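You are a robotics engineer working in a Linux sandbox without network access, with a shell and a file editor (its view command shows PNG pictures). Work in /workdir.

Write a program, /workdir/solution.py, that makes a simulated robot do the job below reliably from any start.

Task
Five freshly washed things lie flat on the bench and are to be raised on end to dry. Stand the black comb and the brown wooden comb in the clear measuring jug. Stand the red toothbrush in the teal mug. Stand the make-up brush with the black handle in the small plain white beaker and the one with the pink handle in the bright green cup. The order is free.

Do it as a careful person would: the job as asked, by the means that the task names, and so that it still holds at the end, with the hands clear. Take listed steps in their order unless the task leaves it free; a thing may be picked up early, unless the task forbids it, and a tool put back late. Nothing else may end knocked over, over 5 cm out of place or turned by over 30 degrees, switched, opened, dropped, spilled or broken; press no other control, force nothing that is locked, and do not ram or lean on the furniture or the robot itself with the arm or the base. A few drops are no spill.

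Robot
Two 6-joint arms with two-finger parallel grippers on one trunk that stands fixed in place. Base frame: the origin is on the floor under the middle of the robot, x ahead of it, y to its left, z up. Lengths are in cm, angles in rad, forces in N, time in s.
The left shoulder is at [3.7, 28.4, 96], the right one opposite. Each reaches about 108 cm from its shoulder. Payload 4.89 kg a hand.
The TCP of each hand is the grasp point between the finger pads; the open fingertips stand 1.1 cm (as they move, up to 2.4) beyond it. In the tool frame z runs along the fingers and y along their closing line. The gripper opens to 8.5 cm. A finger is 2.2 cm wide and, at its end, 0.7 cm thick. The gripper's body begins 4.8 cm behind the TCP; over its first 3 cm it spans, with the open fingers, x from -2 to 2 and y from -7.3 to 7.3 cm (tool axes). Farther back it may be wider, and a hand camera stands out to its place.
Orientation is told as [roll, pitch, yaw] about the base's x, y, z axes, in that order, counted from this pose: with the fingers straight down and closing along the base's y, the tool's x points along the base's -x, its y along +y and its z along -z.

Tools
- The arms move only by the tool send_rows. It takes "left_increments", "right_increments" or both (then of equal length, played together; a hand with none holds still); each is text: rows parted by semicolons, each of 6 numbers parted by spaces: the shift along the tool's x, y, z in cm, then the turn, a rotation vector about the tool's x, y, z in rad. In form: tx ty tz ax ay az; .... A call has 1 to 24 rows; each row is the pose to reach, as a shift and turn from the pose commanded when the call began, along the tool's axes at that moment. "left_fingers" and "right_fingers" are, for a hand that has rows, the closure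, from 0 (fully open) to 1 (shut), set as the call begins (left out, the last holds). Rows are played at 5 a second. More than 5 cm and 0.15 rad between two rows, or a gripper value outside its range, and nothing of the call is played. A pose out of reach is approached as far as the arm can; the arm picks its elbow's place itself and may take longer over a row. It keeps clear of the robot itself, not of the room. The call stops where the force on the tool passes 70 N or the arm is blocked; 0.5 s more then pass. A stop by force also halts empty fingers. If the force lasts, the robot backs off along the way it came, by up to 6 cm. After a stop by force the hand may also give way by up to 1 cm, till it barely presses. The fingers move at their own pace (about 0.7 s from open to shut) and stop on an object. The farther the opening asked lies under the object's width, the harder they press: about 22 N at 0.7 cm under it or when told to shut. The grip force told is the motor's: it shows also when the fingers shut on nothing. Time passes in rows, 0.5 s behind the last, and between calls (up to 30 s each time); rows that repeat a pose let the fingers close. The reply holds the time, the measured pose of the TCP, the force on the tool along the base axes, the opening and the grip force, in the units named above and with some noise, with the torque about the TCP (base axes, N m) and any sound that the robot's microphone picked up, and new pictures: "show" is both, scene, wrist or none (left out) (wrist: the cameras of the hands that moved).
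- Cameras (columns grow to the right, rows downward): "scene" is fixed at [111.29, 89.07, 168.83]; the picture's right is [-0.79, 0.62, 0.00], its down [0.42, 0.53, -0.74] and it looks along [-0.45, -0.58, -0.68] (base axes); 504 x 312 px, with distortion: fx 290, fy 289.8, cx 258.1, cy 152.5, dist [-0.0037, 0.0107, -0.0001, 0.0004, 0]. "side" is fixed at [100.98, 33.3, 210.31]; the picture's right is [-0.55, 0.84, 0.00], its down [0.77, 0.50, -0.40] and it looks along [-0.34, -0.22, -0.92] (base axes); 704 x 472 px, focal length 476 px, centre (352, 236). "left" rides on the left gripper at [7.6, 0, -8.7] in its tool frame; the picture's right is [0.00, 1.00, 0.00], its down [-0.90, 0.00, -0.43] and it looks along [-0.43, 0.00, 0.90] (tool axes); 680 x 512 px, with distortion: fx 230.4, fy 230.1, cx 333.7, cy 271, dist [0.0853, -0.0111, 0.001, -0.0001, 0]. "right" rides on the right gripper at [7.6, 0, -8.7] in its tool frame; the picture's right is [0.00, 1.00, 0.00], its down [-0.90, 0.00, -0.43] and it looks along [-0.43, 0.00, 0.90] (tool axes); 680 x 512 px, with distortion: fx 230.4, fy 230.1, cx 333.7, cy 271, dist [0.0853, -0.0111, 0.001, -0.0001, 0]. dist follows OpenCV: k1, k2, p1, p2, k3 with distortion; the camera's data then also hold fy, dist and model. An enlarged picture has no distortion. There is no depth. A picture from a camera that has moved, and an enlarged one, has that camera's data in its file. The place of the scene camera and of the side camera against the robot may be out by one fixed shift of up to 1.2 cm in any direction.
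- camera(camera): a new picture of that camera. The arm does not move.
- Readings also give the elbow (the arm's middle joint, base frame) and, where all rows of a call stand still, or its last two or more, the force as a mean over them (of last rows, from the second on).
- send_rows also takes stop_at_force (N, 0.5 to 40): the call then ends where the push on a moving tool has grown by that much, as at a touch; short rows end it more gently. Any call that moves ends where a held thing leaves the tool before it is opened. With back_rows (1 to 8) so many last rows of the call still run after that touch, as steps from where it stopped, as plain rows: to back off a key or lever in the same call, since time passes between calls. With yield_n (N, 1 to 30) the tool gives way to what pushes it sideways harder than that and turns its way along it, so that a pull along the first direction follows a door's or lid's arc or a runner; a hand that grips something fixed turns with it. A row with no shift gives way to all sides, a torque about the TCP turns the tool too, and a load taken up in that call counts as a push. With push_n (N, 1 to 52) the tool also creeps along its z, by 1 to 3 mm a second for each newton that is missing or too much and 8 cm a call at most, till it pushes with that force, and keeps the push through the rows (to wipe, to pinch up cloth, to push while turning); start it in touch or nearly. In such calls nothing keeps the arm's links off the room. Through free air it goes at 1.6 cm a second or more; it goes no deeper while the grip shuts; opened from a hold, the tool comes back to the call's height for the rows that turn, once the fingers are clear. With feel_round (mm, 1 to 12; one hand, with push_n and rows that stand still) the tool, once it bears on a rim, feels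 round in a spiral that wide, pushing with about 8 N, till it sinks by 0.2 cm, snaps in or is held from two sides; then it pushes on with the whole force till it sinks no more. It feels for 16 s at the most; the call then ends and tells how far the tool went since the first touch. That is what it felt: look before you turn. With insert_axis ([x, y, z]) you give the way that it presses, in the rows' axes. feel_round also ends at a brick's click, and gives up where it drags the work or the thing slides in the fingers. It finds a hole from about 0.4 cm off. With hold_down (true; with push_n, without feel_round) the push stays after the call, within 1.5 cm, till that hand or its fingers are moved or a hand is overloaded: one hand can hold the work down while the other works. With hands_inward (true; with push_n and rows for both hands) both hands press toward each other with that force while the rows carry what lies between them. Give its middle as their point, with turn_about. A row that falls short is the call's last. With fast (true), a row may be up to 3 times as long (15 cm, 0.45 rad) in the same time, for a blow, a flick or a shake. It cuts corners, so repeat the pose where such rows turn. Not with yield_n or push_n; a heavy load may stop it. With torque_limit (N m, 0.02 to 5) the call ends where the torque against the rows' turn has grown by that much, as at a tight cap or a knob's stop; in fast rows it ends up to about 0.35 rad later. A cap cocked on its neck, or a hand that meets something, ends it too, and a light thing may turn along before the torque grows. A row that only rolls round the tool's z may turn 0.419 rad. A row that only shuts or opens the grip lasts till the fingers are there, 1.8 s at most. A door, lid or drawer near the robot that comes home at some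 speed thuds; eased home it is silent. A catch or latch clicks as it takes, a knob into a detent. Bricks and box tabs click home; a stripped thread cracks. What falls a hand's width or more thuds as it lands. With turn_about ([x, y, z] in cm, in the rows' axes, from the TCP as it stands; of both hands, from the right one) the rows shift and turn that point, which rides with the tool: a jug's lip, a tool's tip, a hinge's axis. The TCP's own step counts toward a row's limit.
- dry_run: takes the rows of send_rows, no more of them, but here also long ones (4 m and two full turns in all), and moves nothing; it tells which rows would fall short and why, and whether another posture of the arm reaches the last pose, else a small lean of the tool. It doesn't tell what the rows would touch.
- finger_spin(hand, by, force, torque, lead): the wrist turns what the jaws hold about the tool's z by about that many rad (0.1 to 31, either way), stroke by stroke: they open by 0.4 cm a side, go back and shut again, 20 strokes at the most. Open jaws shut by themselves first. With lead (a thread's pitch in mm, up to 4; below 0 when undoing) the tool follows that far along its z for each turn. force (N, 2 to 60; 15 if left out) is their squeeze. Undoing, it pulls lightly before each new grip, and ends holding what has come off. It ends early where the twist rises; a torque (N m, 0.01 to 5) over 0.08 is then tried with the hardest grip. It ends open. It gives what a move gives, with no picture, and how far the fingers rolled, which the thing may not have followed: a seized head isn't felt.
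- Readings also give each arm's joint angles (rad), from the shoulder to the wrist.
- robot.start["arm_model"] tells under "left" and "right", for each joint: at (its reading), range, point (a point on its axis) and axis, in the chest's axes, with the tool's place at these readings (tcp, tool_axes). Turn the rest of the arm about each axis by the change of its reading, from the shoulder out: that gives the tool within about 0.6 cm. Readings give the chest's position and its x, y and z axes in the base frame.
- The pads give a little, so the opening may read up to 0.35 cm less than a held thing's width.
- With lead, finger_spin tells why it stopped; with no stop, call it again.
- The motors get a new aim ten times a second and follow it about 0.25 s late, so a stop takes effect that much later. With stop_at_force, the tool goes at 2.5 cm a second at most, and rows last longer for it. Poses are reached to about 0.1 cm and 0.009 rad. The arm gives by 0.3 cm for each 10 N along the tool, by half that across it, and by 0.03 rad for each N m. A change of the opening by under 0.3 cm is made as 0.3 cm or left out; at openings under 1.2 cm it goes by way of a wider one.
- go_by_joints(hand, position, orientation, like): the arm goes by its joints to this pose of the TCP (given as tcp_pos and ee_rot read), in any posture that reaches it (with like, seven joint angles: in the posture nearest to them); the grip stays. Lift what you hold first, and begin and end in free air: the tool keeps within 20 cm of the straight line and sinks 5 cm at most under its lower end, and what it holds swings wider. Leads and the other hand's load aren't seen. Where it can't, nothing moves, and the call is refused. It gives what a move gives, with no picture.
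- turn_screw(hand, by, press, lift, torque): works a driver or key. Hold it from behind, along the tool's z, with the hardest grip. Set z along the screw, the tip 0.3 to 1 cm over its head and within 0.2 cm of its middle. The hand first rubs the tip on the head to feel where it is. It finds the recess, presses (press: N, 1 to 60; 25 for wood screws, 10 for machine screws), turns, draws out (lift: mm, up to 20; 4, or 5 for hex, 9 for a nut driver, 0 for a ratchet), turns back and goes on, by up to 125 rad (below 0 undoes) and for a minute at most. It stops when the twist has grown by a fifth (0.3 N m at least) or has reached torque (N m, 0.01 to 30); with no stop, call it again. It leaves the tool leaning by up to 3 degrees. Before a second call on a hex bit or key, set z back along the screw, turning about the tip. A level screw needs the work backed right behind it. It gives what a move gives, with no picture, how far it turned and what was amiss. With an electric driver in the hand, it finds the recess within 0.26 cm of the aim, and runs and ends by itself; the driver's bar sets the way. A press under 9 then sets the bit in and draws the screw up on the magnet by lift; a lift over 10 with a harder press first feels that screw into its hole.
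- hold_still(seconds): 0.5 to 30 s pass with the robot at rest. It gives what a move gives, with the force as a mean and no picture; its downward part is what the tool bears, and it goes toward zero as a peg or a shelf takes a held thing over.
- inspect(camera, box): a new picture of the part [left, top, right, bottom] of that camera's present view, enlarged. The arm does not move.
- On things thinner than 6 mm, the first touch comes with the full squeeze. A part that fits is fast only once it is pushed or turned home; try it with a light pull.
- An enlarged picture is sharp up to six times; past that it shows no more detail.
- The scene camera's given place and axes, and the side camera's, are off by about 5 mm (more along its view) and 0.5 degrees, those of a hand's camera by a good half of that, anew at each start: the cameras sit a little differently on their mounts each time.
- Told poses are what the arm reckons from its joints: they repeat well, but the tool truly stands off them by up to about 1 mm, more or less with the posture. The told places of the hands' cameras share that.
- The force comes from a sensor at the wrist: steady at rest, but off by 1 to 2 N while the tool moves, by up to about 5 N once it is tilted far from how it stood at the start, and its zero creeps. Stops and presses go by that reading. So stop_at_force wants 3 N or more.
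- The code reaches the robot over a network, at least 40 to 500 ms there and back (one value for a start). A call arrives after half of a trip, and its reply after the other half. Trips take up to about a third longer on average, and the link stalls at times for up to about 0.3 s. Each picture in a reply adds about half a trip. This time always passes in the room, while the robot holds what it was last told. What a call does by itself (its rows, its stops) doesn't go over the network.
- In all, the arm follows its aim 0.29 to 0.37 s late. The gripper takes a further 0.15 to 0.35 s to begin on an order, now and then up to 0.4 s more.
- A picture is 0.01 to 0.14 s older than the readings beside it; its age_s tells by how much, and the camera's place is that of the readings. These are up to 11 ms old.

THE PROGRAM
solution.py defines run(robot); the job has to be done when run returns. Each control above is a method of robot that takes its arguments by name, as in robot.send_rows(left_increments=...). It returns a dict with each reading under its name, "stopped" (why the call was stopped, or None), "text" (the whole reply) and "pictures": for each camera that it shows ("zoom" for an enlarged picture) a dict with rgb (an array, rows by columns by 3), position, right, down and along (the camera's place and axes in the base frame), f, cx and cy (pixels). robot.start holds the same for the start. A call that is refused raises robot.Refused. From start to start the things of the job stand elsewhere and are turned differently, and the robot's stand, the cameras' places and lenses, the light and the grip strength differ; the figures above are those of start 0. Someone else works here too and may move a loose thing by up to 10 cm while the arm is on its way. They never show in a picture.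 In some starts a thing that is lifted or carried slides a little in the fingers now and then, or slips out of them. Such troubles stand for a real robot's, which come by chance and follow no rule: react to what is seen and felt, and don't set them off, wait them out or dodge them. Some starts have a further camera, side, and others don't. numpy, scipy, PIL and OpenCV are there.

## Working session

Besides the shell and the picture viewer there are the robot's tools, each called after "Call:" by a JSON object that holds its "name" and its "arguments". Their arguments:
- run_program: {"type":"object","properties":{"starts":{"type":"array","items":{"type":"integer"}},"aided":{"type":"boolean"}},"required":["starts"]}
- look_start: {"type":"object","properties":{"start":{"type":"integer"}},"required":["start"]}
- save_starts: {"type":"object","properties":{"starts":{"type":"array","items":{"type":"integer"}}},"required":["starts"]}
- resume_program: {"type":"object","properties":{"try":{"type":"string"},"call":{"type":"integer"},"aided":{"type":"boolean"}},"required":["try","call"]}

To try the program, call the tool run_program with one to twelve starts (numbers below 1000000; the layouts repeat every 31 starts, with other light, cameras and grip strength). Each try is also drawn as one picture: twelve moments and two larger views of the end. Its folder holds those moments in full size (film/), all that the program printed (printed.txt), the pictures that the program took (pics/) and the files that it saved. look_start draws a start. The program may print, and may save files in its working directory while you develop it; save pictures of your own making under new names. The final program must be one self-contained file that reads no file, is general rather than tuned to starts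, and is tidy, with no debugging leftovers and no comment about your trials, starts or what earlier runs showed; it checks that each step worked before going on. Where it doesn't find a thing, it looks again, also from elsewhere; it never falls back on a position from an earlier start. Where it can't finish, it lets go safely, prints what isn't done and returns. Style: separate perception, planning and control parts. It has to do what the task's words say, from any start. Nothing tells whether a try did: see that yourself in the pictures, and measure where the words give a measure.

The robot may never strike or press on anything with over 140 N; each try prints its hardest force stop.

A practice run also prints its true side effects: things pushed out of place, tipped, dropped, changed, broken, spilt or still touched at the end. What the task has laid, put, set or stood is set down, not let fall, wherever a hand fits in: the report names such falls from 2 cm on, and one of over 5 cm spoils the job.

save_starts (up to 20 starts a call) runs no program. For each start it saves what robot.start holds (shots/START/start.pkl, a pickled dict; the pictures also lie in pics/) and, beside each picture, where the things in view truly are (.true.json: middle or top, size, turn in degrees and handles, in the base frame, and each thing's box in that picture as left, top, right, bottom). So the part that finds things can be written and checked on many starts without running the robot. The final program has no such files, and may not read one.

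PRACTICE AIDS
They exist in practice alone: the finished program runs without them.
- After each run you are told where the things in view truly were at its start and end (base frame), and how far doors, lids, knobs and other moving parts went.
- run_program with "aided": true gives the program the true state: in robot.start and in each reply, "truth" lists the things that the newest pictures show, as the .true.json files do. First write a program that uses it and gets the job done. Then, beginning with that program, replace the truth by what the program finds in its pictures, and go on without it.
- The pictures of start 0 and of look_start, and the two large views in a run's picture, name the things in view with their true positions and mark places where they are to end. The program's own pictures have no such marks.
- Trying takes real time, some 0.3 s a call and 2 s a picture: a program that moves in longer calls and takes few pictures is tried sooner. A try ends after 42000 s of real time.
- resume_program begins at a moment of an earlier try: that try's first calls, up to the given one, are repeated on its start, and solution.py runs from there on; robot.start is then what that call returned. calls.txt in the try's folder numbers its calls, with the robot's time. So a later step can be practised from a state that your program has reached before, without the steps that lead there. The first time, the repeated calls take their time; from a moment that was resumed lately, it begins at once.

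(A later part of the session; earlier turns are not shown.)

```bash
cd /workdir && wc -l src/*.py && cat src/p0_base.py src/p1_models.py
```

```text
   67 src/p0_base.py
  222 src/p1_models.py
  732 src/p2_perception.py
  357 src/p3_planning.py
   79 src/p4_control.py
  426 src/p5_job.py
 1883 total
"""Stand two combs, a toothbrush and two make-up brushes in their vessels.

Each thing is pinched near its head by a hand that leans over that head, turned
upright, and set down handle first so that it leans on the vessel's rim.

Parts: descriptions, perception (hand cameras only), planning, control, the job.
Lengths are in cm and angles in rad; places are in the base frame.
"""
from contextlib import suppress
from dataclasses import dataclass, field, replace
from functools import cache, partial
from itertools import product

import cv2
import numpy as np
from scipy import ndimage
from scipy.spatial.distance import cdist
from scipy.spatial.transform import Rotation, Slerp

HANDS = ("left", "right")
UP = np.array([0.0, 0.0, 1.0])
TOOL_DOWN = np.diag([-1.0, 1.0, -1.0])


def unit(v):
    v = np.asarray(v, float)
    return v / np.maximum(np.linalg.norm(v, axis=-1, keepdims=True), 1e-9)


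def heading(angle):
    """Level unit vectors at the given compass angles."""
    angle = np.asarray(angle, float)
    return np.stack([np.cos(angle), np.sin(angle), np.zeros_like(angle)], -1)


def turn(vector):
    """Rotation matrices of rotation vectors, of any leading shape."""
    vector = np.asarray(vector, float)
    return Rotation.from_rotvec(vector.reshape(-1, 3)).as_matrix().reshape(vector.shape + (3,))


def frame(position, axes):
    """4x4 poses from positions and 3x3 matrices whose columns are the axes."""
    shape = np.broadcast_shapes(np.shape(position)[:-1], np.shape(axes)[:-2])
    pose = np.zeros(shape + (4, 4))
    pose[..., :3, :3], pose[..., :3, 3], pose[..., 3, 3] = axes, position, 1.0
    return pose


def transform(pose, points):
    """Points (n, 3) carried by poses (..., 4, 4), as (..., n, 3)."""
    return points @ np.swapaxes(pose[..., :3, :3], -1, -2) + pose[..., None, :3, 3]


def shifted(pose, offset):
    return frame(pose[..., :3, 3] + offset, pose[..., :3, :3])


def combos(*values):
    """Every combination of the given values, one per row."""
    return np.stack(np.meshgrid(*values, indexing="ij"), -1).reshape(-1, len(values))


def tool_pose(reading, hand):
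    axes = Rotation.from_euler("xyz", reading[hand + "_ee_rot"]).as_matrix() @ TOOL_DOWN
    return frame(np.array(reading[hand + "_tcp_pos"], float), axes)


# ======================================================================================
# Descriptions: what the vessels, the things and the hand are like
# ======================================================================================

BENCH_HEIGHTS = np.arange(78.0, 94.0, 0.25)    # the bench top is measured within this range
AREA = np.array([[42.0, -92.0], [118.0, 88.0]])  # the level region that is searched
RELIEF_CELL = 0.5


@dataclass(frozen=True)
class VesselKind:
    """An open cone. Radii are outer ones; a clear vessel has a handle and a spout."""
    name: str
    colour: str
    base: float
    rim: float
    height: float
    wall: float = 0.3
    floor: float = 0.5

    @property
    def clear(self):
        return self.colour == "tint"


JUG = VesselKind("clear measuring jug", "tint", 4.9, 5.95, 14.5, 0.25, 0.4)
MUG = VesselKind("teal mug", "teal", 3.0, 3.6, 10.0)
CUP = VesselKind("bright green cup", "green", 3.3, 4.0, 7.5)
BEAKER = VesselKind("white beaker", "white", 2.7, 3.2, 8.0)
VESSELS = (MUG, CUP, BEAKER, JUG)
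JUG_HANDLE = np.array([[5.9, 13.0], [8.8, 13.0], [9.6, 12.4], [9.6, 3.0]])  # (radius, height)


@dataclass(frozen=True)
class ThingKind:
    """A long thing. Its own x runs from the handle's end (the foot) to the head."""
    name: str
    vessel: VesselKind
    outline: tuple      # (x, least y, greatest y) as it lies
    parts: tuple        # (from x, to x, colour); the first is the handle
    level: float        # height of its axis as it lies
    grips: tuple        # x of the places where it is pinched to be stood up
    slope: float = 0.0  # rise of its axis toward the head as it lies
    flat: bool = False  # flat things show either face and need level jaws

    @property
    def length(self):
        return self.outline[-1][0]

    def edges(self, x):
        knots = np.array(self.outline)
        return np.interp(x, knots[:, 0], knots[:, 1]), np.interp(x, knots[:, 0], knots[:, 2])

    def width(self, x):
        low, high = self.edges(x)
        return high - low


def comb(name, colour, length, grips):
    half = length / 2
    outline = ((0, -1.4, 0.5), (half - 2, -1.4, -0.05), (half, -1.4, -0.45),
               (half + 0.1, -1.4, 1.4), (length, -1.4, 1.4))
    parts = ((0, half, colour), (half, length, colour))
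    return ThingKind(name, JUG, outline, parts, 0.25, grips, flat=True)


def make_up_brush(name, colour, vessel):
    radii = ((0, 0.4), (8.4, 0.75), (10.9, 0.8), (13.0, 1.1), (14.3, 0.9), (14.8, 0.3))
    parts = ((0, 8.4, colour), (8.7, 10.6, "metal"), (10.9, 14.8, "hair"))
    return ThingKind(name, vessel, tuple((x, -r, r) for x, r in radii), parts, 0.9, (9.9,), 0.02)


def toothbrush(name, colour, vessel):
    radii = ((0, 0.4), (7, 0.7), (9.9, 0.58), (10, 0.3), (15.1, 0.3), (15.2, 0.55), (18, 0.55))
    parts = ((0, 10, colour), (10, 15.1, colour), (15.3, 18, "bristle"))
    return ThingKind(name, vessel, tuple((x, -r, r) for x, r in radii), parts, 0.45, (13.0,))


THINGS = (      # short ones first: they are less in the way once they stand
    make_up_brush("black make-up brush", "black", BEAKER),
    make_up_brush("pink make-up brush", "pink", CUP),
    toothbrush("red toothbrush", "red", MUG),
    comb("black comb", "black", 19.0, (16.0, 17.2)),
    comb("brown comb", "brown", 24.0, (17.0, 18.5, 20.0)),
)


def chain(start, end, radius, count):
    """Spheres (x, y, z, radius) along a line; the ends may have a leading shape."""
    share = np.linspace(0, 1, count)[:, None]
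    centres = np.asarray(start)[..., None, :] * (1 - share) + np.asarray(end)[..., None, :] * share
    return np.concatenate([centres, np.full(centres.shape[:-1] + (1,), radius)], -1)


def carried(poses, spheres):
    """Spheres of a moving frame at each of its poses."""
    centres = transform(poses, spheres[:, :3])
    return np.concatenate([centres, np.broadcast_to(spheres[:, 3:], centres.shape[:-1] + (1,))], -1)


@dataclass
class Vessel:
    kind: VesselKind
    centre: np.ndarray      # of its underside
    handles: tuple = ()     # compass angles at which its handle may be
    score: float = 0.0

    def fittings(self):
        """Spheres that fill the handle and the spout."""
        spheres = [np.zeros((0, 4))]
        for out in heading(self.handles):
            knots = self.centre + JUG_HANDLE[:, :1] * out + JUG_HANDLE[:, 1:] * UP
            spout = self.centre - self.kind.rim * out + (self.kind.height - 1.0) * UP
            spheres += [chain(knots[0], knots[1], 1.2, 3), chain(knots[2], knots[3], 1.2, 8), np.r_[spout, 1.3]]
        return np.vstack(spheres)

    def offset(self, other):
        return float(np.linalg.norm(self.centre - other.centre))

    def hides(self, eye, points):
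        """Whether the vessel's wall stands between an eye above it and the points."""
        kind, place = self.kind, points - self.centre
        ray = (eye - points) * (kind.height - place[..., 2:]) / np.maximum(eye[2] - points[..., 2:], 0.1)
        nearest = np.clip(-(place * ray)[..., :2].sum(-1) / ((ray[..., :2] ** 2).sum(-1) + 1e-9), 0, 1)

        def outside(at):
            return np.hypot(at[..., 0], at[..., 1]) - kind.base - (kind.rim - kind.base) * at[..., 2] / kind.height

        crossed = np.where(outside(place) < 0, outside(place + ray) > -kind.wall,
                           np.minimum(outside(place + nearest[..., None] * ray), outside(place + ray)) < 0.2)
        return crossed & (place[..., 2] < kind.height)

    @property
    def mouth(self):
        return self.centre + self.kind.height * UP


@dataclass
class Thing:
    kind: ThingKind
    pose: np.ndarray        # its own frame, with the origin at the foot
    score: float = 0.0

    def point(self, x):
        return self.pose[:3, 3] + np.multiply.outer(x, self.pose[:3, 0])

    @property
    def middle(self):
        return self.point(self.kind.length / 2)

    def spheres(self):
        return carried(self.pose, thing_spheres(self.kind))

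    def coincides(self, other):
        """Whether most of it lies where another thing does."""
        return np.median(cdist(self.spheres()[:, :3], other.spheres()[:, :3]).min(1)) < 0.9

    def offset(self, other):
        """How far its ends lie from those of another sighting, at the most."""
        ends = np.array([0, self.kind.length])
        return float(np.linalg.norm(self.point(ends) - other.point(ends), axis=1).max())


@dataclass
class Load:
    """A thing in a hand."""
    hand: str
    kind: ThingKind
    hold: np.ndarray        # the thing's pose in the tool frame
    width: float            # between the pads

    def spheres(self):
        return carried(self.hold, thing_spheres(self.kind))


def thing_spheres(kind):
    """Spheres that fill a thing, in its own frame."""
    x = np.linspace(0.4, kind.length - 0.4, int(kind.length))
    low, high = kind.edges(x)
    if kind.flat:
        return np.vstack([np.c_[x, y, 0 * x, 0 * x + 0.35] for y in (low + 0.3, high - 0.3)])
    return np.c_[x, 0 * x, 0 * x, high]


JAW_MAX = 8.5
PAD_HALF_WIDTH = 1.1
PAD_THICKNESS = 0.75
CAMERA_PLACE = np.array([7.6, 0, -8.7])
CAMERA_SPHERES = np.array([[8.3, 0, -10.0, 2.4], [6.5, 0, -12.0, 1.6], [4.5, 0, -13.0, 1.6]])


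def fingertip(opening):
    """How far the fingertips stand beyond the TCP: they swing forward as the jaws shut."""
    return 1.1 + np.sqrt(5.75 ** 2 - (opening / 2 - 0.55) ** 2) - 4.4


def pad_spheres(opening):
    tip, y = fingertip(opening), (opening + PAD_THICKNESS) / 2
    centres = combos([-0.7, 0, 0.7], [-y, y], tip - np.array([0.4, 1.1, 1.9, 2.7]))
    return np.c_[centres, np.full(len(centres), 0.45)]


def gripper_spheres(opening):
    """Spheres that fill the gripper behind its pads, in the tool frame."""
    tip, half, shut = fingertip(opening), opening / 2, 1 - opening / JAW_MAX
    knuckle = (6.2 - 0.65 * shut ** 2, -8.8 + 2.4 * shut)
    links = (((half + 0.8, tip - 1.8), (half + 0.9, tip - 3.6), 0.65, 0.3, 3),
             ((half + 1.0, tip - 4.4), (half + 2.5, tip - 5.1), 0.8, 0.6, 2),
             ((half + 2.6, tip - 5.3), knuckle, 0.85, 0.5, 5),
             ((half + 0.8, tip - 4.5), (1.6, -7.5), 0.9, 1.1, 4))
    parts = [chain([x, side * a[0], a[1]], [x, side * b[0], b[1]], radius, count)
             for a, b, radius, spread, count in links
             for side in (-1, 1) for x in (-spread, spread)]
    parts.append(chain([0, -3.2, -8.3], [0, 3.2, -8.3], 2.0, 4))
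    parts.append(chain([0, 0, -11.0], [0, 0, -14.0], 3.9, 2))
    return np.vstack(parts)



def hand_spheres(opening):
    return np.vstack([pad_spheres(opening), gripper_spheres(opening), CAMERA_SPHERES])
```

```bash
cd /workdir && cat src/p2_perception.py | head -520
```

```text
# ======================================================================================
# Perception
# ======================================================================================

SEARCH = 26.0               # how far round its last place a lost thing is sought
# Scores, from 0 to 1, that count as a sighting:
VESSEL_SEEN, CLEAR_VESSEL_SEEN, VESSEL_PLAINLY_SEEN = 0.35, 0.2, 0.47
LYING_SEEN, STILL_SEEN, PLAINLY_SEEN = 0.45, 0.33, 0.62
HELD_SEEN, STANDING_SEEN, FALLEN_SEEN = 0.5, 0.3, 0.42
LOOKS = {                   # the ways in which a colour may show, in glare and in shadow
    "black": ("black", "matt black", "dark"), "brown": ("brown", "matt brown"),
    "pink": ("pink", "any pink", "pink in green"), "red": ("red", "any red"),
}


def ramp(value, none, full):
    return np.clip((value - none) / (full - none), 0, 1)


def band(value, a, b, c, d):
    return ramp(value, a, b) * ramp(value, d, c)


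def blur(image, sigma):
    return cv2.GaussianBlur(image.astype(np.float32), (0, 0), sigma)


def lookup(image, u, v):
    """Bilinear samples of an image at pixel coordinates of any shape."""
    pad = -u.size % 512 or 512
    maps = [np.pad(c.ravel().astype(np.float32), (0, pad)).reshape(-1, 512) for c in (u, v)]
    values = cv2.remap(image, *maps, cv2.INTER_LINEAR, borderMode=cv2.BORDER_CONSTANT)
    return values.reshape((-1,) + image.shape[2:])[:u.size].reshape(u.shape + image.shape[2:])


def colour_layers(rgb):
    """How much each pixel is of each colour, judged against the bench's wood beside it."""
    log = np.log(blur(rgb, 0.6) + 10)
    a, b, light = log[..., 0] - log[..., 1], log[..., 1] - log[..., 2], log.mean(2)
    woody = (a > 0.03) & (a < 0.4) & (b > 0.1) & (b < 0.6) & (light > 3.7)
    if woody.sum() < 500:
        woody[:] = True
    for spread in (1.0, 0.1):
        near = woody & (abs(a - np.median(a[woody])) < spread) & (abs(b - np.median(b[woody])) < spread)
        woody = near if near.any() else woody
    a, b = a - np.median(a[woody]), b - np.median(b[woody])
    wood = band(a, -0.10, -0.06, 0.07, 0.11) * band(b, -0.16, -0.10, 0.12, 0.2) * ramp(light, 3.3, 3.7)
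    size = wood.shape[::-1]
    sums = [cv2.resize(blur(cv2.resize(layer, None, fx=0.125, fy=0.125, interpolation=cv2.INTER_AREA), 2.5), size)
            for layer in (light * wood, wood)]
    shade = light - (sums[0] + 0.01 * np.median(light[woody])) / (sums[1] + 0.01)
    slope = np.hypot(*np.gradient(light))
    layers = {
        "wood": wood * ramp(shade, -0.6, -0.35),
        "matt black": band(a, -0.45, -0.3, 0.02, 0.12) * ramp(b, -0.55, -0.4)
        * np.maximum(ramp(b, -0.08, -0.17) * ramp(shade, -0.1, -0.4), ramp(shade, -0.4, -0.8)),
        "dark": ramp(shade, -1.0, -1.7),
        "matt brown": band(a, 0.08, 0.18, 0.55, 0.7) * band(b, -0.22, -0.12, 0.2, 0.35) * ramp(shade, 0.0, -0.25),
        "any red": ramp(a, 0.08, 0.28) * ramp(b, -0.65, -0.5) * ramp(b - 0.25 * a, -0.12, -0.22),
        "any pink": band(a, 0.03, 0.15, 0.5, 0.65) * band(b, -0.7, -0.55, -0.3, -0.15),
        "hair": band(a, -0.03, 0.07, 0.4, 0.55) * band(b, -0.45, -0.3, -0.03, 0.08) * ramp(shade, -0.3, -0.6),
        "metal": band(a, -0.15, -0.08, 0.2, 0.3) * band(b, -0.25, -0.15, 0.2, 0.3) * ramp(shade, -0.8, -0.45),
        "white": band(a, -0.3, -0.2, -0.06, -0.01) * band(b, -0.42, -0.32, -0.15, -0.08) * ramp(shade, -1.2, -0.9),
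        "green": ramp(a, -0.2, -0.4) * ramp(b, -0.05, 0.1),
        "teal": ramp(a, -0.25, -0.45) * band(b, -0.6, -0.48, -0.1, 0.0),
        "tint": -(light + 2 * b),       # clear plastic darkens and greys what lies behind it
        "edge": np.minimum(slope / (4 * np.median(slope[woody]) + 1e-4), 1),
        "grain": np.clip(blur(light, 1.2) - blur(light, 5), -0.05, 0.05) * cv2.erode(wood, np.ones((9, 9))),
        "tone": np.dstack([2 * a, 2 * b, shade]),
    }
    glare = band(a, -0.3, -0.2, -0.05, 0.0) * band(b, -0.55, -0.42, -0.18, -0.1)
    sheen = band(a, -0.02, 0.06, 0.3, 0.45) * band(b, -0.35, -0.27, -0.14, -0.08)
    layers["black"] = np.maximum(layers["matt black"], 0.65 * glare)
    layers["brown"] = np.maximum(layers["matt brown"], 0.65 * sheen)
    layers["red"] = layers["any red"] * (0.4 + 0.6 * ramp(a, 0.3, 0.65))
    layers["pink"] = layers["any pink"] * ramp(b, -0.2, -0.33) * ramp(shade, -0.4, -0.15)
    layers["pink in green"] = band(a, -0.35, -0.15, 0.5, 0.65) * band(b, -0.7, -0.55, -0.15, -0.05) \
        * ramp(blur(layers["green"], 8), 0.1, 0.3)
    layers["bristle"] = np.maximum(0.5 * layers["red"], band(a, -0.3, -0.2, 0.2, 0.4) * band(b, -0.55, -0.42, -0.18, -0.1))
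    return {name: layer.astype(np.float32) for name, layer in layers.items()}


class Camera:
    """The lens and place of one picture; mount is the camera's offset in the tool frame."""

    def __init__(self, picture, tool, mount=np.zeros(3)):
        self.eye = np.asarray(picture["position"], float) + tool[:3, :3] @ mount
        self.axes = np.array([picture["right"], picture["down"], picture["along"]], float)
        self.focal = picture["f"], picture.get("fy", picture["f"])
        self.middle = picture["cx"], picture["cy"]
        self.dist = picture.get("dist", np.zeros(5))

    def pixels(self, points):
        """Pixel coordinates of points; those behind or far beside the lens get (-9, -9)."""
        local = (points - self.eye) @ self.axes.T
        depth = np.maximum(local[..., 2], 1e-3)
        x, y = local[..., 0] / depth, local[..., 1] / depth
        k1, k2, p1, p2, k3 = self.dist
        r = np.minimum(x * x + y * y, 4.0)
        gain = 1 + r * (k1 + r * (k2 + r * k3))
        u = self.focal[0] * (x * gain + 2 * p1 * x * y + p2 * (r + 2 * x * x)) + self.middle[0]
        v = self.focal[1] * (y * gain + 2 * p2 * x * y + p1 * (r + 2 * y * y)) + self.middle[1]
        return np.where(r < 4, u, -9), np.where(r < 4, v, -9)


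class View(Camera):
    """A hand camera's picture, sorted by colour, with the gripper masked out."""

    def __init__(self, reading, hand, mount):
        picture, self.tool = reading["pictures"][hand], tool_pose(reading, hand)
        super().__init__(picture, self.tool, mount)
        self.layers = colour_layers(picture["rgb"])
        self.open = np.zeros(picture["rgb"].shape[:2], np.float32)
        self.open[2:-2, 2:-2] = 1
        opening = float(np.clip(reading[hand + "_grip_width"], 0, JAW_MAX))
        self.mask(carried(self.tool, pad_spheres(opening)), 0.0)
        self.mask(carried(self.tool, gripper_spheres(opening)), 0.15)

    def mask(self, spheres, margin):
        """Leave out the pixels that show these spheres."""
        ring = heading(np.linspace(0, 2 * np.pi, 12, endpoint=False))
        centres = spheres[:, :3]
        sight = unit(centres - self.eye)
        across = unit(np.cross(sight, self.axes[0]))
        spokes = ring[:, :1] * across[:, None] + ring[:, 1:2] * np.cross(sight, across)[:, None]
        u, v = self.pixels(centres[:, None] + spokes * (1.05 * spheres[:, 3, None, None] + margin))
        for outline in np.stack([u, v], -1):
            outline = outline[outline[:, 0] != -9].round().astype(np.int32)
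            if len(outline) > 2:
                cv2.fillConvexPoly(self.open, outline, 0.0)

    def locate(self, points, vessels=()):
        """The pixels of points, and whether the picture shows them past the vessels."""
        pixels = self.pixels(points)
        seen = lookup(self.open, *pixels) > 0.99
        for vessel in vessels:
            if not vessel.kind.clear:
                seen &= ~vessel.hides(self.eye, points)
        return pixels, seen

    def sample(self, layer, points, vessels=()):
        pixels, seen = self.locate(points, vessels)
        return lookup(self.layers[layer], *pixels), seen

    def detail(self, points):
        """The weight of this view at the points: near and steep views count most."""
        ray = points - self.eye
        distance = np.linalg.norm(ray, axis=-1)
        return np.minimum((40 / distance) ** 2 * (0.1 + 0.9 * (ray[..., 2] / distance) ** 2), 3.0)

    def onto(self, points, height):
        """Where the sight lines through the points meet a level, or each of a column of levels."""
        ray = points - self.eye
        return self.eye + ray * (height - self.eye[2]) / np.minimum(ray[..., 2:], -1e-3)


def polish(score, start, steps, rounds=5):
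    """Climb a score, which takes rows of parameters, on ever finer grids."""
    pattern = combos(*[[0, -step, step] if step else [0] for step in steps])
    best = np.asarray(start, float)
    for level in range(rounds):
        for _ in range(6):
            trials = best + pattern / 2 ** level
            values = score(trials)
            best = trials[np.argmax(values)]
            if np.argmax(values) == 0:
                break
    return best, float(values.max())


def best_of(fits, least=0.0):
    """The fit with the highest score, or None if none scores enough."""
    return max((fit for fit in fits if fit and fit.score > least), key=lambda fit: fit.score, default=None)


def peaks(rows, values, count, apart):
    """Indices of the best rows that lie apart from each other."""
    values, chosen = values.astype(float), []
    while len(chosen) < count and np.isfinite(values).any():
        chosen.append(int(np.argmax(values)))
        values[np.linalg.norm(rows - rows[chosen[-1]], axis=1) < apart] = -np.inf
    return chosen


def level_grid(step, height, low=AREA[0], high=AREA[1]):
    x, y = np.meshgrid(np.arange(low[0], high[0], step), np.arange(low[1], high[1], step), indexing="ij")
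    return np.stack([x, y, np.full_like(x, height)], -1)


def camera_mount(readings, hand):
    """The camera's offset from its stated place, from where its pictures show the open pads."""
    tool = tool_pose(readings[-1], hand)
    camera = Camera(readings[-1]["pictures"][hand], tool)
    brightest = np.max([reading["pictures"][hand]["rgb"] for reading in readings], 0)
    image = np.log(brightest.mean(2) + 20).astype(np.float32)
    x, y, z = PAD_HALF_WIDTH, JAW_MAX / 2, fingertip(JAW_MAX) - 0.2
    edges = [(chain([x, s * (y + 0.15), z], [x, s * (y + 0.55), z], 0, 5), [0, 0, 1]) for s in (-1, 1)]
    edges += [(chain([0.8 * x, s * y, z], [-0.8 * x, s * y, z], 0, 8), [0, -s, 0]) for s in (-1, 1)]
    edges += [(chain([-x, s * y, z - 0.4], [-x, s * y, z - 3.1], 0, 10), [0, -s, 0]) for s in (-1, 1)]
    points = np.vstack([line[:, :3] for line, _ in edges])
    outward = np.vstack([np.tile(normal, (len(line), 1)) for line, normal in edges])

    def contrast(mounts, gap=0.07):
        outer, inner = (lookup(image, *camera.pixels(transform(tool, points + side * outward - mounts[:, None])))
                        for side in (gap, -gap))
        return (outer - inner).mean(1) - 0.1 * (mounts ** 2).sum(1)

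    trials = combos(*[np.arange(-0.6, 0.61, 0.15)] * 3)
    return polish(contrast, trials[np.argmax(contrast(trials, 0.15))], [0.08] * 3, 3)[0]


def bench_height(views):
    """The level at which the views agree best on the grain of the wood."""
    def agreement(height):
        points = level_grid(0.5, height)
        grain, seen = map(np.array, zip(*(view.sample("grain", points) for view in views)))
        grain = grain * seen
        return (grain.sum(0) ** 2 - (grain ** 2).sum(0)).sum() / (grain ** 2 * (seen.sum(0) - 1)).sum()

    coarse = max(BENCH_HEIGHTS[::4], key=agreement)
    return float(max(BENCH_HEIGHTS[abs(BENCH_HEIGHTS - coarse) < 1], key=agreement))


def fused(views, layer, points, vessels=()):
    """A layer's mean over the views that show the points."""
    total, weights = 0.0, 1e-3
    for view in views:
        values, seen = view.sample(layer, points, vessels)
        weight = seen * view.detail(points)
        total, weights = total + weight * values, weights + weight
    return (total / weights).astype(np.float32)


def bench_outline(views, height):
    """The convex outline of the wooden top."""
    points = level_grid(0.5, height)
    wood = (fused(views, "wood", points) > 0.5).astype(np.uint8)
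    labels, _ = ndimage.label(cv2.morphologyEx(wood, cv2.MORPH_OPEN, np.ones((5, 5), np.uint8)))
    labels[labels == 0] = -1
    largest = np.argmax(np.bincount(labels[labels > 0], minlength=1))
    return cv2.convexHull(points[labels == largest][:, :2].astype(np.float32))[:, 0]


def inset(outline, points):
    """How far level points lie inside a convex outline."""
    along = unit(np.roll(outline, -1, 0) - outline)
    inward = np.c_[-along[:, 1], along[:, 0]]
    inward *= np.sign(((outline.mean(0) - outline) * inward).sum(1, keepdims=True))
    return (points[..., :2] @ inward.T - (outline * inward).sum(1)).min(-1)


def relief(views, height, outline):
    """How high whatever stands on the bench rises over each cell of the level grid.

    A place is empty where the views see wood through it; of the rest of a column,
    the top is where the views agree best on its colour.
    """
    ground, rises = level_grid(RELIEF_CELL, height), np.arange(0.5, 26, 0.75)[:, None, None]
    solid, misfit = [], []
    for rise in rises.ravel():
        tones, seen = np.zeros((len(views),) + ground.shape, np.float32), np.zeros((len(views),) + ground.shape[:2], bool)
        wood = np.zeros(ground.shape[:2], np.float32)
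        for i, view in enumerate(views):
            near = abs(ground[0, :, 1] - view.eye[1]) < 48
            u, v = view.pixels(ground[:, near] + rise * UP)
            seen[i][:, near] = lookup(view.open, u, v) > 0.99
            tones[i][:, near] = lookup(view.layers["tone"], u, v)
            wood[:, near] += seen[i][:, near] * lookup(view.layers["wood"], u, v)
        count = seen.sum(0)
        mean = (tones * seen[..., None]).sum(0) / np.maximum(count, 1)[..., None]
        misfit.append(blur((seen * np.minimum(abs(tones - mean).sum(-1), 1)).sum(0) / np.maximum(count - 1, 1), 1))
        solid.append((wood < 1.5) & (wood <= 0.4 * count) & (count > 1))
    grounded = np.cumsum(solid, 0) > 0.7 * np.arange(1, len(rises) + 1)[:, None, None]
    misfit = np.where(rises <= ((solid & grounded) * rises).max(0), misfit, np.inf)
    tops = ((misfit < misfit.min(0) + 0.04) * rises).max(0)
    return ndimage.median_filter(tops, 3) * (inset(outline, ground) > 1)


# ---- Vessels -------------------------------------------------------------------------

def silhouette(view, kind, centres):
    """Points on the outline of vessels as the view casts it on the bench, and outward normals."""
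    lift = view.eye[2] - centres[:, 2:]
    scale = lift / np.maximum(lift - kind.height, 1.0)
    offset = (centres - view.eye) * [1, 1, 0] * (scale - 1)
    radius = kind.rim * scale
    distance = np.linalg.norm(offset, axis=1, keepdims=True) + 1e-6
    tangent = np.arccos(np.clip((kind.base - radius) / distance, -1, 1))
    ones, arc, side = np.ones_like(tangent), np.linspace(-1, 1, 20), np.linspace(0.15, 0.85, 5)
    angle = np.hstack([tangent * arc, np.pi + (np.pi - tangent) * arc[2::3], tangent + 0 * side, 0 * side - tangent])
    share = ones * np.r_[np.ones(20), np.zeros(6), side, side]
    real = (share == 1) | (tangent < 3.1)
    normals = heading(angle + np.arctan2(offset[:, 1:2], offset[:, :1]))
    reach = kind.base + share * (radius - kind.base)
    return centres[:, None] + share[..., None] * offset[:, None] + reach[..., None] * normals, normals, real


def outline_evidence(view, kind, centres, gap):
    """What one view says, point by point, about a vessel at each centre; and which points it shows."""
    points, normals, real = silhouette(view, kind, centres)
    inner, inner_seen = view.sample(kind.colour, points - gap * normals)
    outer, outer_seen = view.sample(kind.colour, points + gap * normals)
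    seen = inner_seen & outer_seen & real
    if not kind.clear:
        return inner - outer * (1 - 0.6 * inner * view.sample("edge", points)[0]), seen
    step = np.clip((inner - outer) / 0.12, -1, 1) * (0.3 + 0.7 * view.sample("metal", points - 2 * gap * normals)[0])
    out = np.tile(heading(np.linspace(0, 2 * np.pi, 18, endpoint=False)), (2, 1))
    radius, height = np.repeat([[kind.base, 0.2], [kind.rim - 0.1, kind.height]], 18, 0).T[..., None]
    circles = centres[:, None] + radius * out + height * UP
    edge, edge_seen = view.sample("edge", circles)
    beside = sum(view.sample("edge", circles + side * (gap + 0.35) * out)[0] for side in (-1, 1)) / 2
    return np.hstack([step, 1.5 * (edge - beside)]), np.hstack([seen, edge_seen])


def vessel_scores(views, kind, centres, gap=0.25):
    """How well a vessel shows at each centre (0 to 1), and the weight of the views that show it."""
    total, weights = np.zeros(len(centres)), np.zeros(len(centres))
    for view in views:
        detail = np.minimum(view.detail(centres), 1.5)
        near = np.flatnonzero(detail > 0.12)
        if len(near):
            evidence, seen = outline_evidence(view, kind, centres[near], gap)
            total[near] += detail[near] * (evidence * seen).mean(1)
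            weights[near] += detail[near] * seen.mean(1)
    return total / (weights + 0.2), weights


def least_score(kind):
    return CLEAR_VESSEL_SEEN if kind.clear else VESSEL_SEEN


def fit_vessel(views, kind, centre):
    def score(rows):
        return vessel_scores(views, kind, np.c_[rows, np.full(len(rows), centre[2])])[0]

    best, value = polish(score, centre[:2], [0.4, 0.4], 4)
    return Vessel(kind, np.r_[best, centre[2]], score=value)


def find_vessel(views, kind, centres):
    """The best fit of a vessel among candidate centres, or None."""
    if kind.clear:
        floor = centres[:, None] + 0.6 * kind.base * heading(np.arange(6))
        centres = centres[fused(views, "metal", floor).mean(1) > 0.5]
    else:
        centres = centres[fused(views, kind.colour, centres + UP * kind.height / 2) > 0.35]
    if not len(centres):
        return None
    values = vessel_scores(views, kind, centres, 0.6)[0]
    return best_of((fit_vessel(views, kind, centres[i]) for i in peaks(centres, values, 4, 2.5)), least_score(kind))


def vessel_near(views, vessel):
    """The best fit of a vessel in the neighbourhood of its last place, or None."""
    centres = level_grid(0.8, vessel.centre[2], vessel.centre[:2] - 12, vessel.centre[:2] + 12).reshape(-1, 3)
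    same = fit_vessel(views, vessel.kind, vessel.centre)
    moved = best_of([find_vessel(views, vessel.kind, centres)], same.score + 0.08)
    return best_of([same, moved], least_score(vessel.kind))


def handle_edges(views, jug, poses):
    """How well the edges of a jug's handle, spout and scale show at each of its poses."""
    (inner, top), _, (outer, _), (_, bottom) = JUG_HANDLE
    rim, height = jug.rim, jug.height
    lines = [([inner + 0.5, 1.1, top], [outer, 1.1, top], [0, 0.7, 0], 8),
             ([outer + 0.4, 0.8, top], [outer + 0.4, 0, top], [0.7, 0, 0], 2),
             ([outer, 1.0, top - 2], [outer, 0.9, bottom + 1], [0, 0.7, 0], 6),
             ([-rim - 1.0, 0.3, height], [-rim - 0.3, 1.9, height], [-0.6, 0.3, 0], 4)]
    points = [chain(a, b, 0, count)[:, :3] * [1, side, 1] for a, b, _, count in lines for side in (1, -1)]
    aside = [np.tile(off, (count, 1)) * [1, side, 1] for _, _, off, count in lines for side in (1, -1)]
    marks = np.array([[0.0, -np.interp(z, [0, height], [jug.base, rim]), z] for z in np.linspace(4, 13, 12)])
    points = np.vstack([*points, marks])
    aside = np.vstack([*aside, np.resize([[3.2, 1.1, 0], [-3.2, 1.1, 0]], marks.shape)])
    on, off = transform(poses, points), transform(poses, points + aside)
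    total, weights = 0.0, 1e-3
    for view in views:
        edge, seen = view.sample("edge", on)
        weight = seen * np.minimum(view.detail(on), 1.5)
        plain = 0.2 + 0.8 * view.sample("metal", off)[0]
        total = total + (weight * plain * (edge - view.sample("edge", off)[0])).sum(1)
        weights = weights + weight.sum(1)
    return total / weights


def handle_shade(views, poses):
    """How much darker than the bench on both sides a jug's handle shows at each of its poses."""
    (inner, top), _, (outer, _), (_, bottom) = JUG_HANDLE
    bars = (chain([inner + 1.0, 0, top], [outer - 0.3, 0, top], 0, 6),
            chain([outer, 0, top - 1.5], [outer, 0, bottom + 0.8], 0, 10))
    total, weights = 0.0, 4.0
    for bar, view in product(bars, views):
        points = transform(poses, bar[:, :3])
        across = unit(np.cross(points[:, -1:] - points[:, :1], points - view.eye))
        broad = np.minimum(abs((across * poses[:, None, :3, 1]).sum(-1, keepdims=True)), 1)
        half = broad + 0.3 * np.sqrt(1 - broad ** 2)
        weight, steps = np.minimum(view.detail(points), 1.5) * view.sample("metal", points)[0] ** 2, []
        for side in (across, -across):
            on, on_seen = view.sample("tint", points + side * np.maximum(half - 0.6, 0))
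            off, off_seen = view.sample("tint", points + side * (half + 0.6))
            weight = weight * on_seen * off_seen * view.sample("metal", points + side * (half + 0.6))[0]
            steps.append(np.clip((on - off) / 0.07, -1, 1))
        total, weights = total + (weight * np.min(steps, 0)).sum(1), weights + weight.sum(1)
    return total / weights


def handle_angles(views, jug):
    """The compass angles at which a jug's handle may be: one, unless the views leave it in doubt."""
    angles, views = np.radians(np.arange(0, 360, 3)), best_views(views, jug.mouth, 7)
    poses = frame(jug.centre, turn(angles[:, None] * UP))
    scores = handle_shade(views, poses) + 2 * handle_edges(views, jug.kind, poses)
    scores = ndimage.gaussian_filter1d(scores, 0.7, mode="wrap")
    return tuple(angles[i] for i in peaks(heading(angles), scores, 4, 0.35) if scores[i] > scores.max() - 0.15)


# ---- Things --------------------------------------------------------------------------

@cache
def pattern_of(kind, step=0.35):
    """Samples of each part: its colour and rows of (x, half widths aside, cm aside, weight).

    Weights are positive on the part and negative in its surround; the thing's ends count more.
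    """
    body = [(0, 0, 1), (0.5, 0, 1), (-0.5, 0, 1), (1, -0.15, 1), (-1, 0.15, 1)]
    surround = [(1, 0.2, -1), (1, 0.55, -1), (-1, -0.2, -1), (-1, -0.55, -1)]
    pattern = []
    for start, end, colour in kind.parts:
        rows = [(x, share, aside, weight * (2.5 if min(x, kind.length - x) < 1 else 1))
                for x in np.linspace(start + 0.15, end - 0.15, int((end - start) / step) + 1)
                for share, aside, weight in body + surround * (colour != "metal")]
        beyond = [x for tip, way in ((0, -1), (kind.length, 1)) if tip in (start, end)
                  for x in tip + way * np.arange(0.2, 1, step)]
        rows = np.array(rows + [(x, share, 0, -3) for x in beyond for share in (-0.7, 0, 0.7)])
        for side in (rows[:, 3] > 0, rows[:, 3] < 0):
            rows[side, 3] /= abs(rows[side, 3].sum())
        pattern.append((colour, rows))
    return pattern


def pattern_points(kind, rows, poses, eye):
    """Where the samples of a part lie, for each pose, when it is seen from an eye."""
    x, share, aside, _ = rows.T
    low, high = kind.edges(x)
    across, half = unit(np.cross(poses[:, :3, 0], poses[:, :3, 3] - eye)), (high - low) / 2
    if kind.flat:
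        broad, thin = (abs((across * poses[:, :3, axis]).sum(1, keepdims=True)) for axis in (1, 2))
        half = broad * half + thin * kind.level
    return transform(poses, np.c_[x, (low + high) / 2, 0 * x]) + (share * half + aside)[..., None] * across[:, None]


def joint_score(parts, shown):
    """One score from those of a thing's parts: every part that is in view has to fit, the handle most."""
    weights = np.minimum(2 * np.array(shown), 1)
    weights[0] *= 2
    mean = (weights * np.log(np.maximum(parts, 0) + 0.05)).sum(0) / (weights.sum(0) + 1e-6)
    return (np.exp(mean) - 0.05) * np.minimum(np.mean(shown, 0) / 0.5, 1) ** 0.5


def thing_scores(views, kind, poses, vessels=(), part_count=None):
    """How well a thing, or its first parts, shows at each pose, from 0 to 1."""
    middles = poses[:, :3, 3] + poses[:, :3, 0] * kind.length / 2
    vessels = [vessel for vessel in vessels if np.linalg.norm(vessel.centre - middles[0]) < 30]
    parts, shown = [], []
    for colour, rows in pattern_of(kind)[:part_count]:
        sides = np.c_[np.maximum(rows[:, 3], 0), np.maximum(-rows[:, 3], 0)]
        totals, weights, most = 0.0, 1e-3, 0.0
        for view in views:
            pixels, seen = view.locate(pattern_points(kind, rows, poses, view.eye), vessels)
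            values = np.array([lookup(view.layers[look], *pixels) for look in LOOKS.get(colour, [colour])])
            detail = view.detail(middles)[:, None]
            totals, weights = totals + detail * ((values * seen) @ sides), weights + detail * (seen @ sides)
            most = np.maximum(most, seen @ sides[:, 0])
        parts.append(((totals / weights) @ [1, -1]).max(0))
        shown.append(most)
    return joint_score(parts, shown)


def best_views(views, point, count=5):
    """Those of the views that show a point in most detail."""
    showing = [view for view in views if view.sample("wood", point[None])[1][0]] or views
    return sorted(showing, key=lambda view: -view.detail(point))[:count]


def fit_thing(views, kind, poses, start, steps, vessels=()):
    """The thing at the best of the poses that a function makes of rows of parameters near a start."""
    best, score = polish(lambda rows: thing_scores(views, kind, poses(rows), vessels), start, steps, 3)
    return Thing(kind, poses(best[None])[0], score)


def lying_poses(kind, rows, face):
    """Poses from rows of (x, y, z of the middle, compass angle, slope); face is 1 or -1."""
    along = heading(rows[:, 3]) * np.cos(rows[:, 4:]) + UP * np.sin(rows[:, 4:])
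    across = face * heading(rows[:, 3] + np.pi / 2)
    return frame(rows[:, :3] - along * kind.length / 2, np.stack([along, across, np.cross(along, across)], -1))


def find_lying(views, kind, height, vessels, low=AREA[0], high=AREA[1]):
    """The best fit of a thing that lies flat on the given level, or None."""
    cell = 0.25
    grid = level_grid(cell, height + kind.level, low, high)
    pattern = pattern_of(kind, 0.7)
    maps = {colour: blur(fused(views, colour, grid, vessels), 0.8) for colour in {colour for colour, _ in pattern}}
    key = maps[pattern[0][0]]
    slim = ((key > 0.25) & (key > blur(key, 6) + 0.08))[::2, ::2]
    seeds = grid[::2, ::2][slim][np.argsort((blur(key, 6) - key)[::2, ::2][slim])[:1200]]
    if not len(seeds):
        return None
    pivot = np.array([kind.parts[0][1] / 2, np.mean(kind.edges(kind.parts[0][1] / 2)), 0])
    rows, faces, values = [], [], []
    for face, angle in product((1, -1) if kind.flat else (1,), np.radians(np.arange(0, 360, 4))):
        pose = lying_poses(kind, np.array([[0, 0, 0, angle, 0]]), face)
        middles = seeds - transform(pose[0], pivot[None])
        parts = []
        for colour, samples in pattern:
            cells = (middles[:, None, :2] + pattern_points(kind, samples, pose, 100 * UP)[..., :2] - low) / cell
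            parts.append(lookup(maps[colour], cells[..., 1], cells[..., 0]) @ samples[:, 3])
        value = joint_score(parts, np.ones_like(parts))
        rows.append(np.r_[middles[np.argmax(value)], angle, kind.slope])
        faces.append(face)
        values.append(value.max())
```

```bash
cd /workdir && sed -n 520,740p src/p2_perception.py
```

```text
        values.append(value.max())
    rows = np.array(rows)
    apart = np.c_[rows[:, :2], 8 * heading(rows[:, 3]), 5 * np.array(faces)]
    things = [Thing(kind, lying_poses(kind, rows[i:i + 1], faces[i])[0]) for i in peaks(apart, np.array(values), 3, 3.0)]
    return best_of(refit_lying(views, thing, vessels) for thing in things)


def refit_lying(views, thing, vessels):
    """The best fit of a thing near where it was, slid and turned on its level."""
    def poses(rows):
        spin = turn(rows[:, 2:] * UP)
        return frame(thing.middle + rows * [1, 1, 0] + spin @ (thing.pose[:3, 3] - thing.middle), spin @ thing.pose[:3, :3])

    return fit_thing(best_views(views, thing.middle), thing.kind, poses, np.zeros(3), [0.3, 0.3, 0.03], vessels)


def refit_held(views, load, tool, vessels):
    """The best fit of a pinched thing that may have slid between the pads and swung about their closing line.

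    One view can hardly tell a swing from a slide, so the fit scores only as well as its worst view.
    """
    thing = Thing(load.kind, tool @ load.hold)
    along, closing = thing.pose[:3, 0], tool[:3, 1]
    tip = tool[:3, 3] + tool[:3, 2] * fingertip(load.width)
    pinch = thing.point((tip - thing.pose[:3, 3]) @ along)

    def poses(rows):
        swing = turn(rows[:, 1:] * closing)
        return frame(pinch + swing @ (thing.pose[:3, 3] - pinch) + rows[:, :1] * (swing @ along), swing @ thing.pose[:3, :3])

    def scores(rows):
        return np.array([thing_scores([view], thing.kind, poses(rows), vessels, 1) for view in views])

    def merit(rows):
        return np.log(scores(rows) + 0.05).mean(0) - 0.04 * np.linalg.norm(rows / [1, 0.15], axis=1)

    trials = combos(np.arange(-3, 3.1, 0.5), np.radians(np.arange(-48, 49, 2)))
    best = polish(merit, trials[np.argmax(merit(trials))], [0.25, 0.02], 3)[0][None]
    return Thing(thing.kind, poses(best)[0], scores(best).min())


def find_propped(views, kind, height, vessels, place):
    """The best fit of a thing near a place that lies on top of others or leans on them, or None."""
    views, fits = best_views(views, place, 4), []
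    for view, rise in product(views[:2], (1.5, 5.0)):
        seed = find_lying([view], kind, height + rise, vessels, place[:2] - SEARCH, place[:2] + SEARCH)
        if seed is None:
            continue
        face, levels = np.sign(seed.pose[2, 2]), combos(*[height + kind.level + np.arange(0, 12, 0.8)] * 2)
        foot, head = (view.onto(seed.point(x), levels[:, i:i + 1]) for i, x in enumerate((0, kind.length)))
        along = unit(head - foot)
        trials = np.c_[(foot + head) / 2, np.arctan2(along[:, 1], along[:, 0]), np.arcsin(along[:, 2])]
        start = trials[np.argmax(thing_scores(views, kind, lying_poses(kind, trials, face), vessels))]
        fits.append(fit_thing(views, kind, partial(lying_poses, kind, face=face), start, [0.4, 0.4, 0.4, 0.04, 0.04], vessels))
    return best_of(fits)


def leaning_poses(kind, vessel, rows, head_up=True):
    """Poses of a thing that leans in a vessel with an end on its floor.

    The rows hold that end's x and y from the middle, the compass angle at which the thing
    meets the rim, its spin about itself (0: a face toward the rim) and its gap to the rim.
    """
    shape, (x, y, bearing, spin, gap) = vessel.kind, rows.T
    depth, mouth = shape.height - shape.floor, shape.rim - shape.wall
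    half = max(np.abs(kind.edges(depth)))
    reach = np.sqrt(mouth ** 2 - half ** 2) - kind.level - half * abs(np.sin(spin)) if kind.flat else mouth - half
    low = np.c_[x, y, 0 * x]
    along = unit(heading(bearing) * (reach - gap)[:, None] + depth * UP - low)
    low = low + vessel.centre + (shape.floor + 0.1) * UP
    if not head_up:
        low, along = low + kind.length * along, -along
    across = unit(np.cross(along, heading(bearing)))
    return frame(low, turn(along * spin[:, None]) @ np.stack([along, across, np.cross(along, across)], -1))


def find_standing(views, kind, vessel, vessels, head_up=True):
    """The best fit of a thing that leans in a vessel."""
    views = best_views(views, vessel.mouth)
    room = vessel.kind.base - vessel.kind.wall - 0.5
    spins = np.radians(np.arange(0, 360, 60)) if kind.flat else [0.0]
    bearing, ahead, aside, spin = combos(np.radians(np.arange(0, 360, 10)), [-1, -0.4, 0.1, 0.6], [-0.5, 0, 0.5], spins).T
    low = room * (heading(bearing) * ahead[:, None] + heading(bearing + np.pi / 2) * aside[:, None])
    trials = np.c_[low[:, :2], bearing, spin]

    def poses(rows):
        inside = rows[:, :2] * room / np.maximum(np.linalg.norm(rows[:, :2], axis=1, keepdims=True), room)
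        return leaning_poses(kind, vessel, np.c_[inside, rows[:, 2:], np.zeros(len(rows))], head_up)

    def scores(rows, views=views):
        each = np.sort([thing_scores([view], kind, poses(rows), vessels) for view in views], 0)
        return each[len(views) // 3:].mean(0)       # one of several views may be screened

    starts = trials[peaks(trials * [1, 1, 5, 1], scores(trials, views[:3]), 2, 2.0)]
    fits = [polish(scores, start, [0.5, 0.5, 0.08, 0.3 * kind.flat], 3) for start in starts]
    return best_of(Thing(kind, poses(row[None])[0], score) for row, score in fits)


# ---- The whole scene -----------------------------------------------------------------

@dataclass
class Scene:
    height: float           # of the bench top
    outline: np.ndarray     # of the bench top
    vessels: dict = field(default_factory=dict)
    things: dict = field(default_factory=dict)
    room: np.ndarray = None  # distance to the clutter, over the level grid and upward

    def raise_by(self, rise):
        """Correct the height of the bench, and of all that is on it."""
        self.height += rise
        self.vessels = {kind: replace(vessel, centre=vessel.centre + rise * UP) for kind, vessel in self.vessels.items()}
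        self.things = {kind: replace(thing, pose=shifted(thing.pose, rise * UP)) for kind, thing in self.things.items()}

    def stands(self, kind):
        """Whether a thing was last seen with its foot on the floor of its vessel."""
        if kind not in self.things or kind.vessel not in self.vessels:
            return False
        thing, vessel = self.things[kind], self.vessels[kind.vessel]
        return np.linalg.norm(thing.point(0) - vessel.centre) < vessel.kind.base + 0.3 and thing.pose[2, 0] > 0.6

    def missing(self):
        return [kind for kind in VESSELS + THINGS if kind not in self.vessels and kind not in self.things]

    def spread(self):
        """Places spread along the near part of the bench."""
        (near, right), (_, left) = self.outline.min(0), self.outline.max(0)
        return [np.array([near + 18, y, self.height]) for y in np.linspace(right + 18, left - 18, 5)]

    def take_in(self, views, kinds=VESSELS + THINGS):
        for kind in kinds:
            (self.seek_vessel if kind in VESSELS else self.seek_thing)(views, kind)

    def seek_vessel(self, views, kind):
        """Note where the views show a vessel: near its last place if it is there, else anywhere."""
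        last = self.vessels.pop(kind, None)
        centres = level_grid(0.8, self.height).reshape(-1, 3)
        centres = centres[inset(self.outline, centres) > 0]
        for other in self.vessels.values():
            centres = centres[np.linalg.norm(centres - other.centre, axis=1) > kind.base + other.kind.base]
        regions = [centres[np.linalg.norm(centres - last.centre, axis=1) < 13], centres] if last else [centres]
        for region in regions:
            vessel = find_vessel(views, kind, region)
            if vessel:
                if kind.clear:
                    vessel.handles = last.handles if last and last.offset(vessel) < 1 else handle_angles(views, vessel)
                self.vessels[kind] = vessel
                return

    def note_thing(self, kind, fits, least):
        """Note the best of a thing's fits that does not lie where another thing fits better."""
        others = [thing for thing in self.things.values() if thing.kind is not kind]
        thing = best_of([fit for fit in fits if fit and not any(
            other.score > fit.score and fit.coincides(other) for other in others)], least)
        if thing:
            self.things[kind] = thing
        return thing

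    def in_its_vessel(self, views, kind):
        """The best fit of a thing that stands where it is meant to, or None."""
        vessel = self.vessels.get(kind.vessel)
        return vessel and find_standing(views, kind, vessel, self.vessels.values())

    def seek_thing(self, views, kind):
        """Note where the views show a thing: in its vessel or flat on the bench."""
        stood, vessels = self.stands(kind), self.vessels.values()
        self.things.pop(kind, None)
        standing = self.in_its_vessel(views, kind)
        if stood and self.note_thing(kind, [standing], STANDING_SEEN):
            return
        if not self.note_thing(kind, [find_lying(views, kind, self.height, vessels)], LYING_SEEN):
            self.note_thing(kind, [standing], STANDING_SEEN)

    def seek_near(self, views, thing):
        """Note where near views show a lying thing: about where it was, unless it shows better elsewhere."""
        vessels, middle = self.vessels.values(), thing.middle[:2]
        same = refit_lying(views, thing, vessels)
        moved = find_lying(views, thing.kind, self.height, vessels, middle - SEARCH, middle + SEARCH)
        fits = best_of([same], STILL_SEEN), best_of([moved], max(PLAINLY_SEEN, same.score + 0.05))
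        return self.note_thing(thing.kind, fits, 0)

    def seek_fallen(self, views, kind, place):
        """Note where near views show a thing that may have come to rest in any way near a place."""
        vessels = self.vessels.values()
        flat = find_lying(views, kind, self.height, vessels, place[:2] - SEARCH, place[:2] + SEARCH)
        if self.note_thing(kind, [flat], PLAINLY_SEEN):
            return
        fits = [find_standing(views, kind, vessel, vessels, head_up) for vessel in vessels for head_up in (True, False)
                if np.linalg.norm(vessel.centre - place) < SEARCH]
        if not self.note_thing(kind, [flat, find_propped(views, kind, self.height, vessels, place), *fits], FALLEN_SEEN):
            self.note_thing(kind, [self.in_its_vessel(views, kind)], STANDING_SEEN)

    def map_clutter(self, views):
        """Note how far each place lies from whatever else stands on the bench."""
        tops, ground = relief(views, self.height, self.outline), level_grid(RELIEF_CELL, self.height)
        known = [np.r_[vessel.centre, vessel.kind.rim + 2.0][None] for vessel in self.vessels.values()]
        known += [vessel.fittings() for vessel in self.vessels.values()] + [thing.spheres() for thing in self.things.values()]
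        for x, y, _, radius in np.vstack(known + [np.zeros((0, 4))]):
            tops[np.hypot(ground[..., 0] - x, ground[..., 1] - y) < radius + 1.2] = 0
        tops = ndimage.grey_opening(tops, 3)
        labels, count = ndimage.label(tops > 1.5)
        for label in range(1, count + 1):       # plain faces seem higher in their middles than they are
            blob = labels == label
            tops[blob] = 1.15 * np.minimum(tops[blob], np.percentile(tops[blob], 65))
        solid = np.arange(0.5, 36, RELIEF_CELL) < tops[..., None]
        solid[0, 0, 0] = True
        self.room = RELIEF_CELL * (ndimage.distance_transform_edt(~solid) - ndimage.distance_transform_edt(solid))

    def clutter(self, points):
        """How far points lie from the clutter; negative within it."""
        cells = np.rint((points - np.r_[AREA[0], self.height + 0.5]) / RELIEF_CELL).astype(int)
        return self.room[tuple(np.moveaxis(np.clip(cells, 0, np.array(self.room.shape) - 1), -1, 0))]
```

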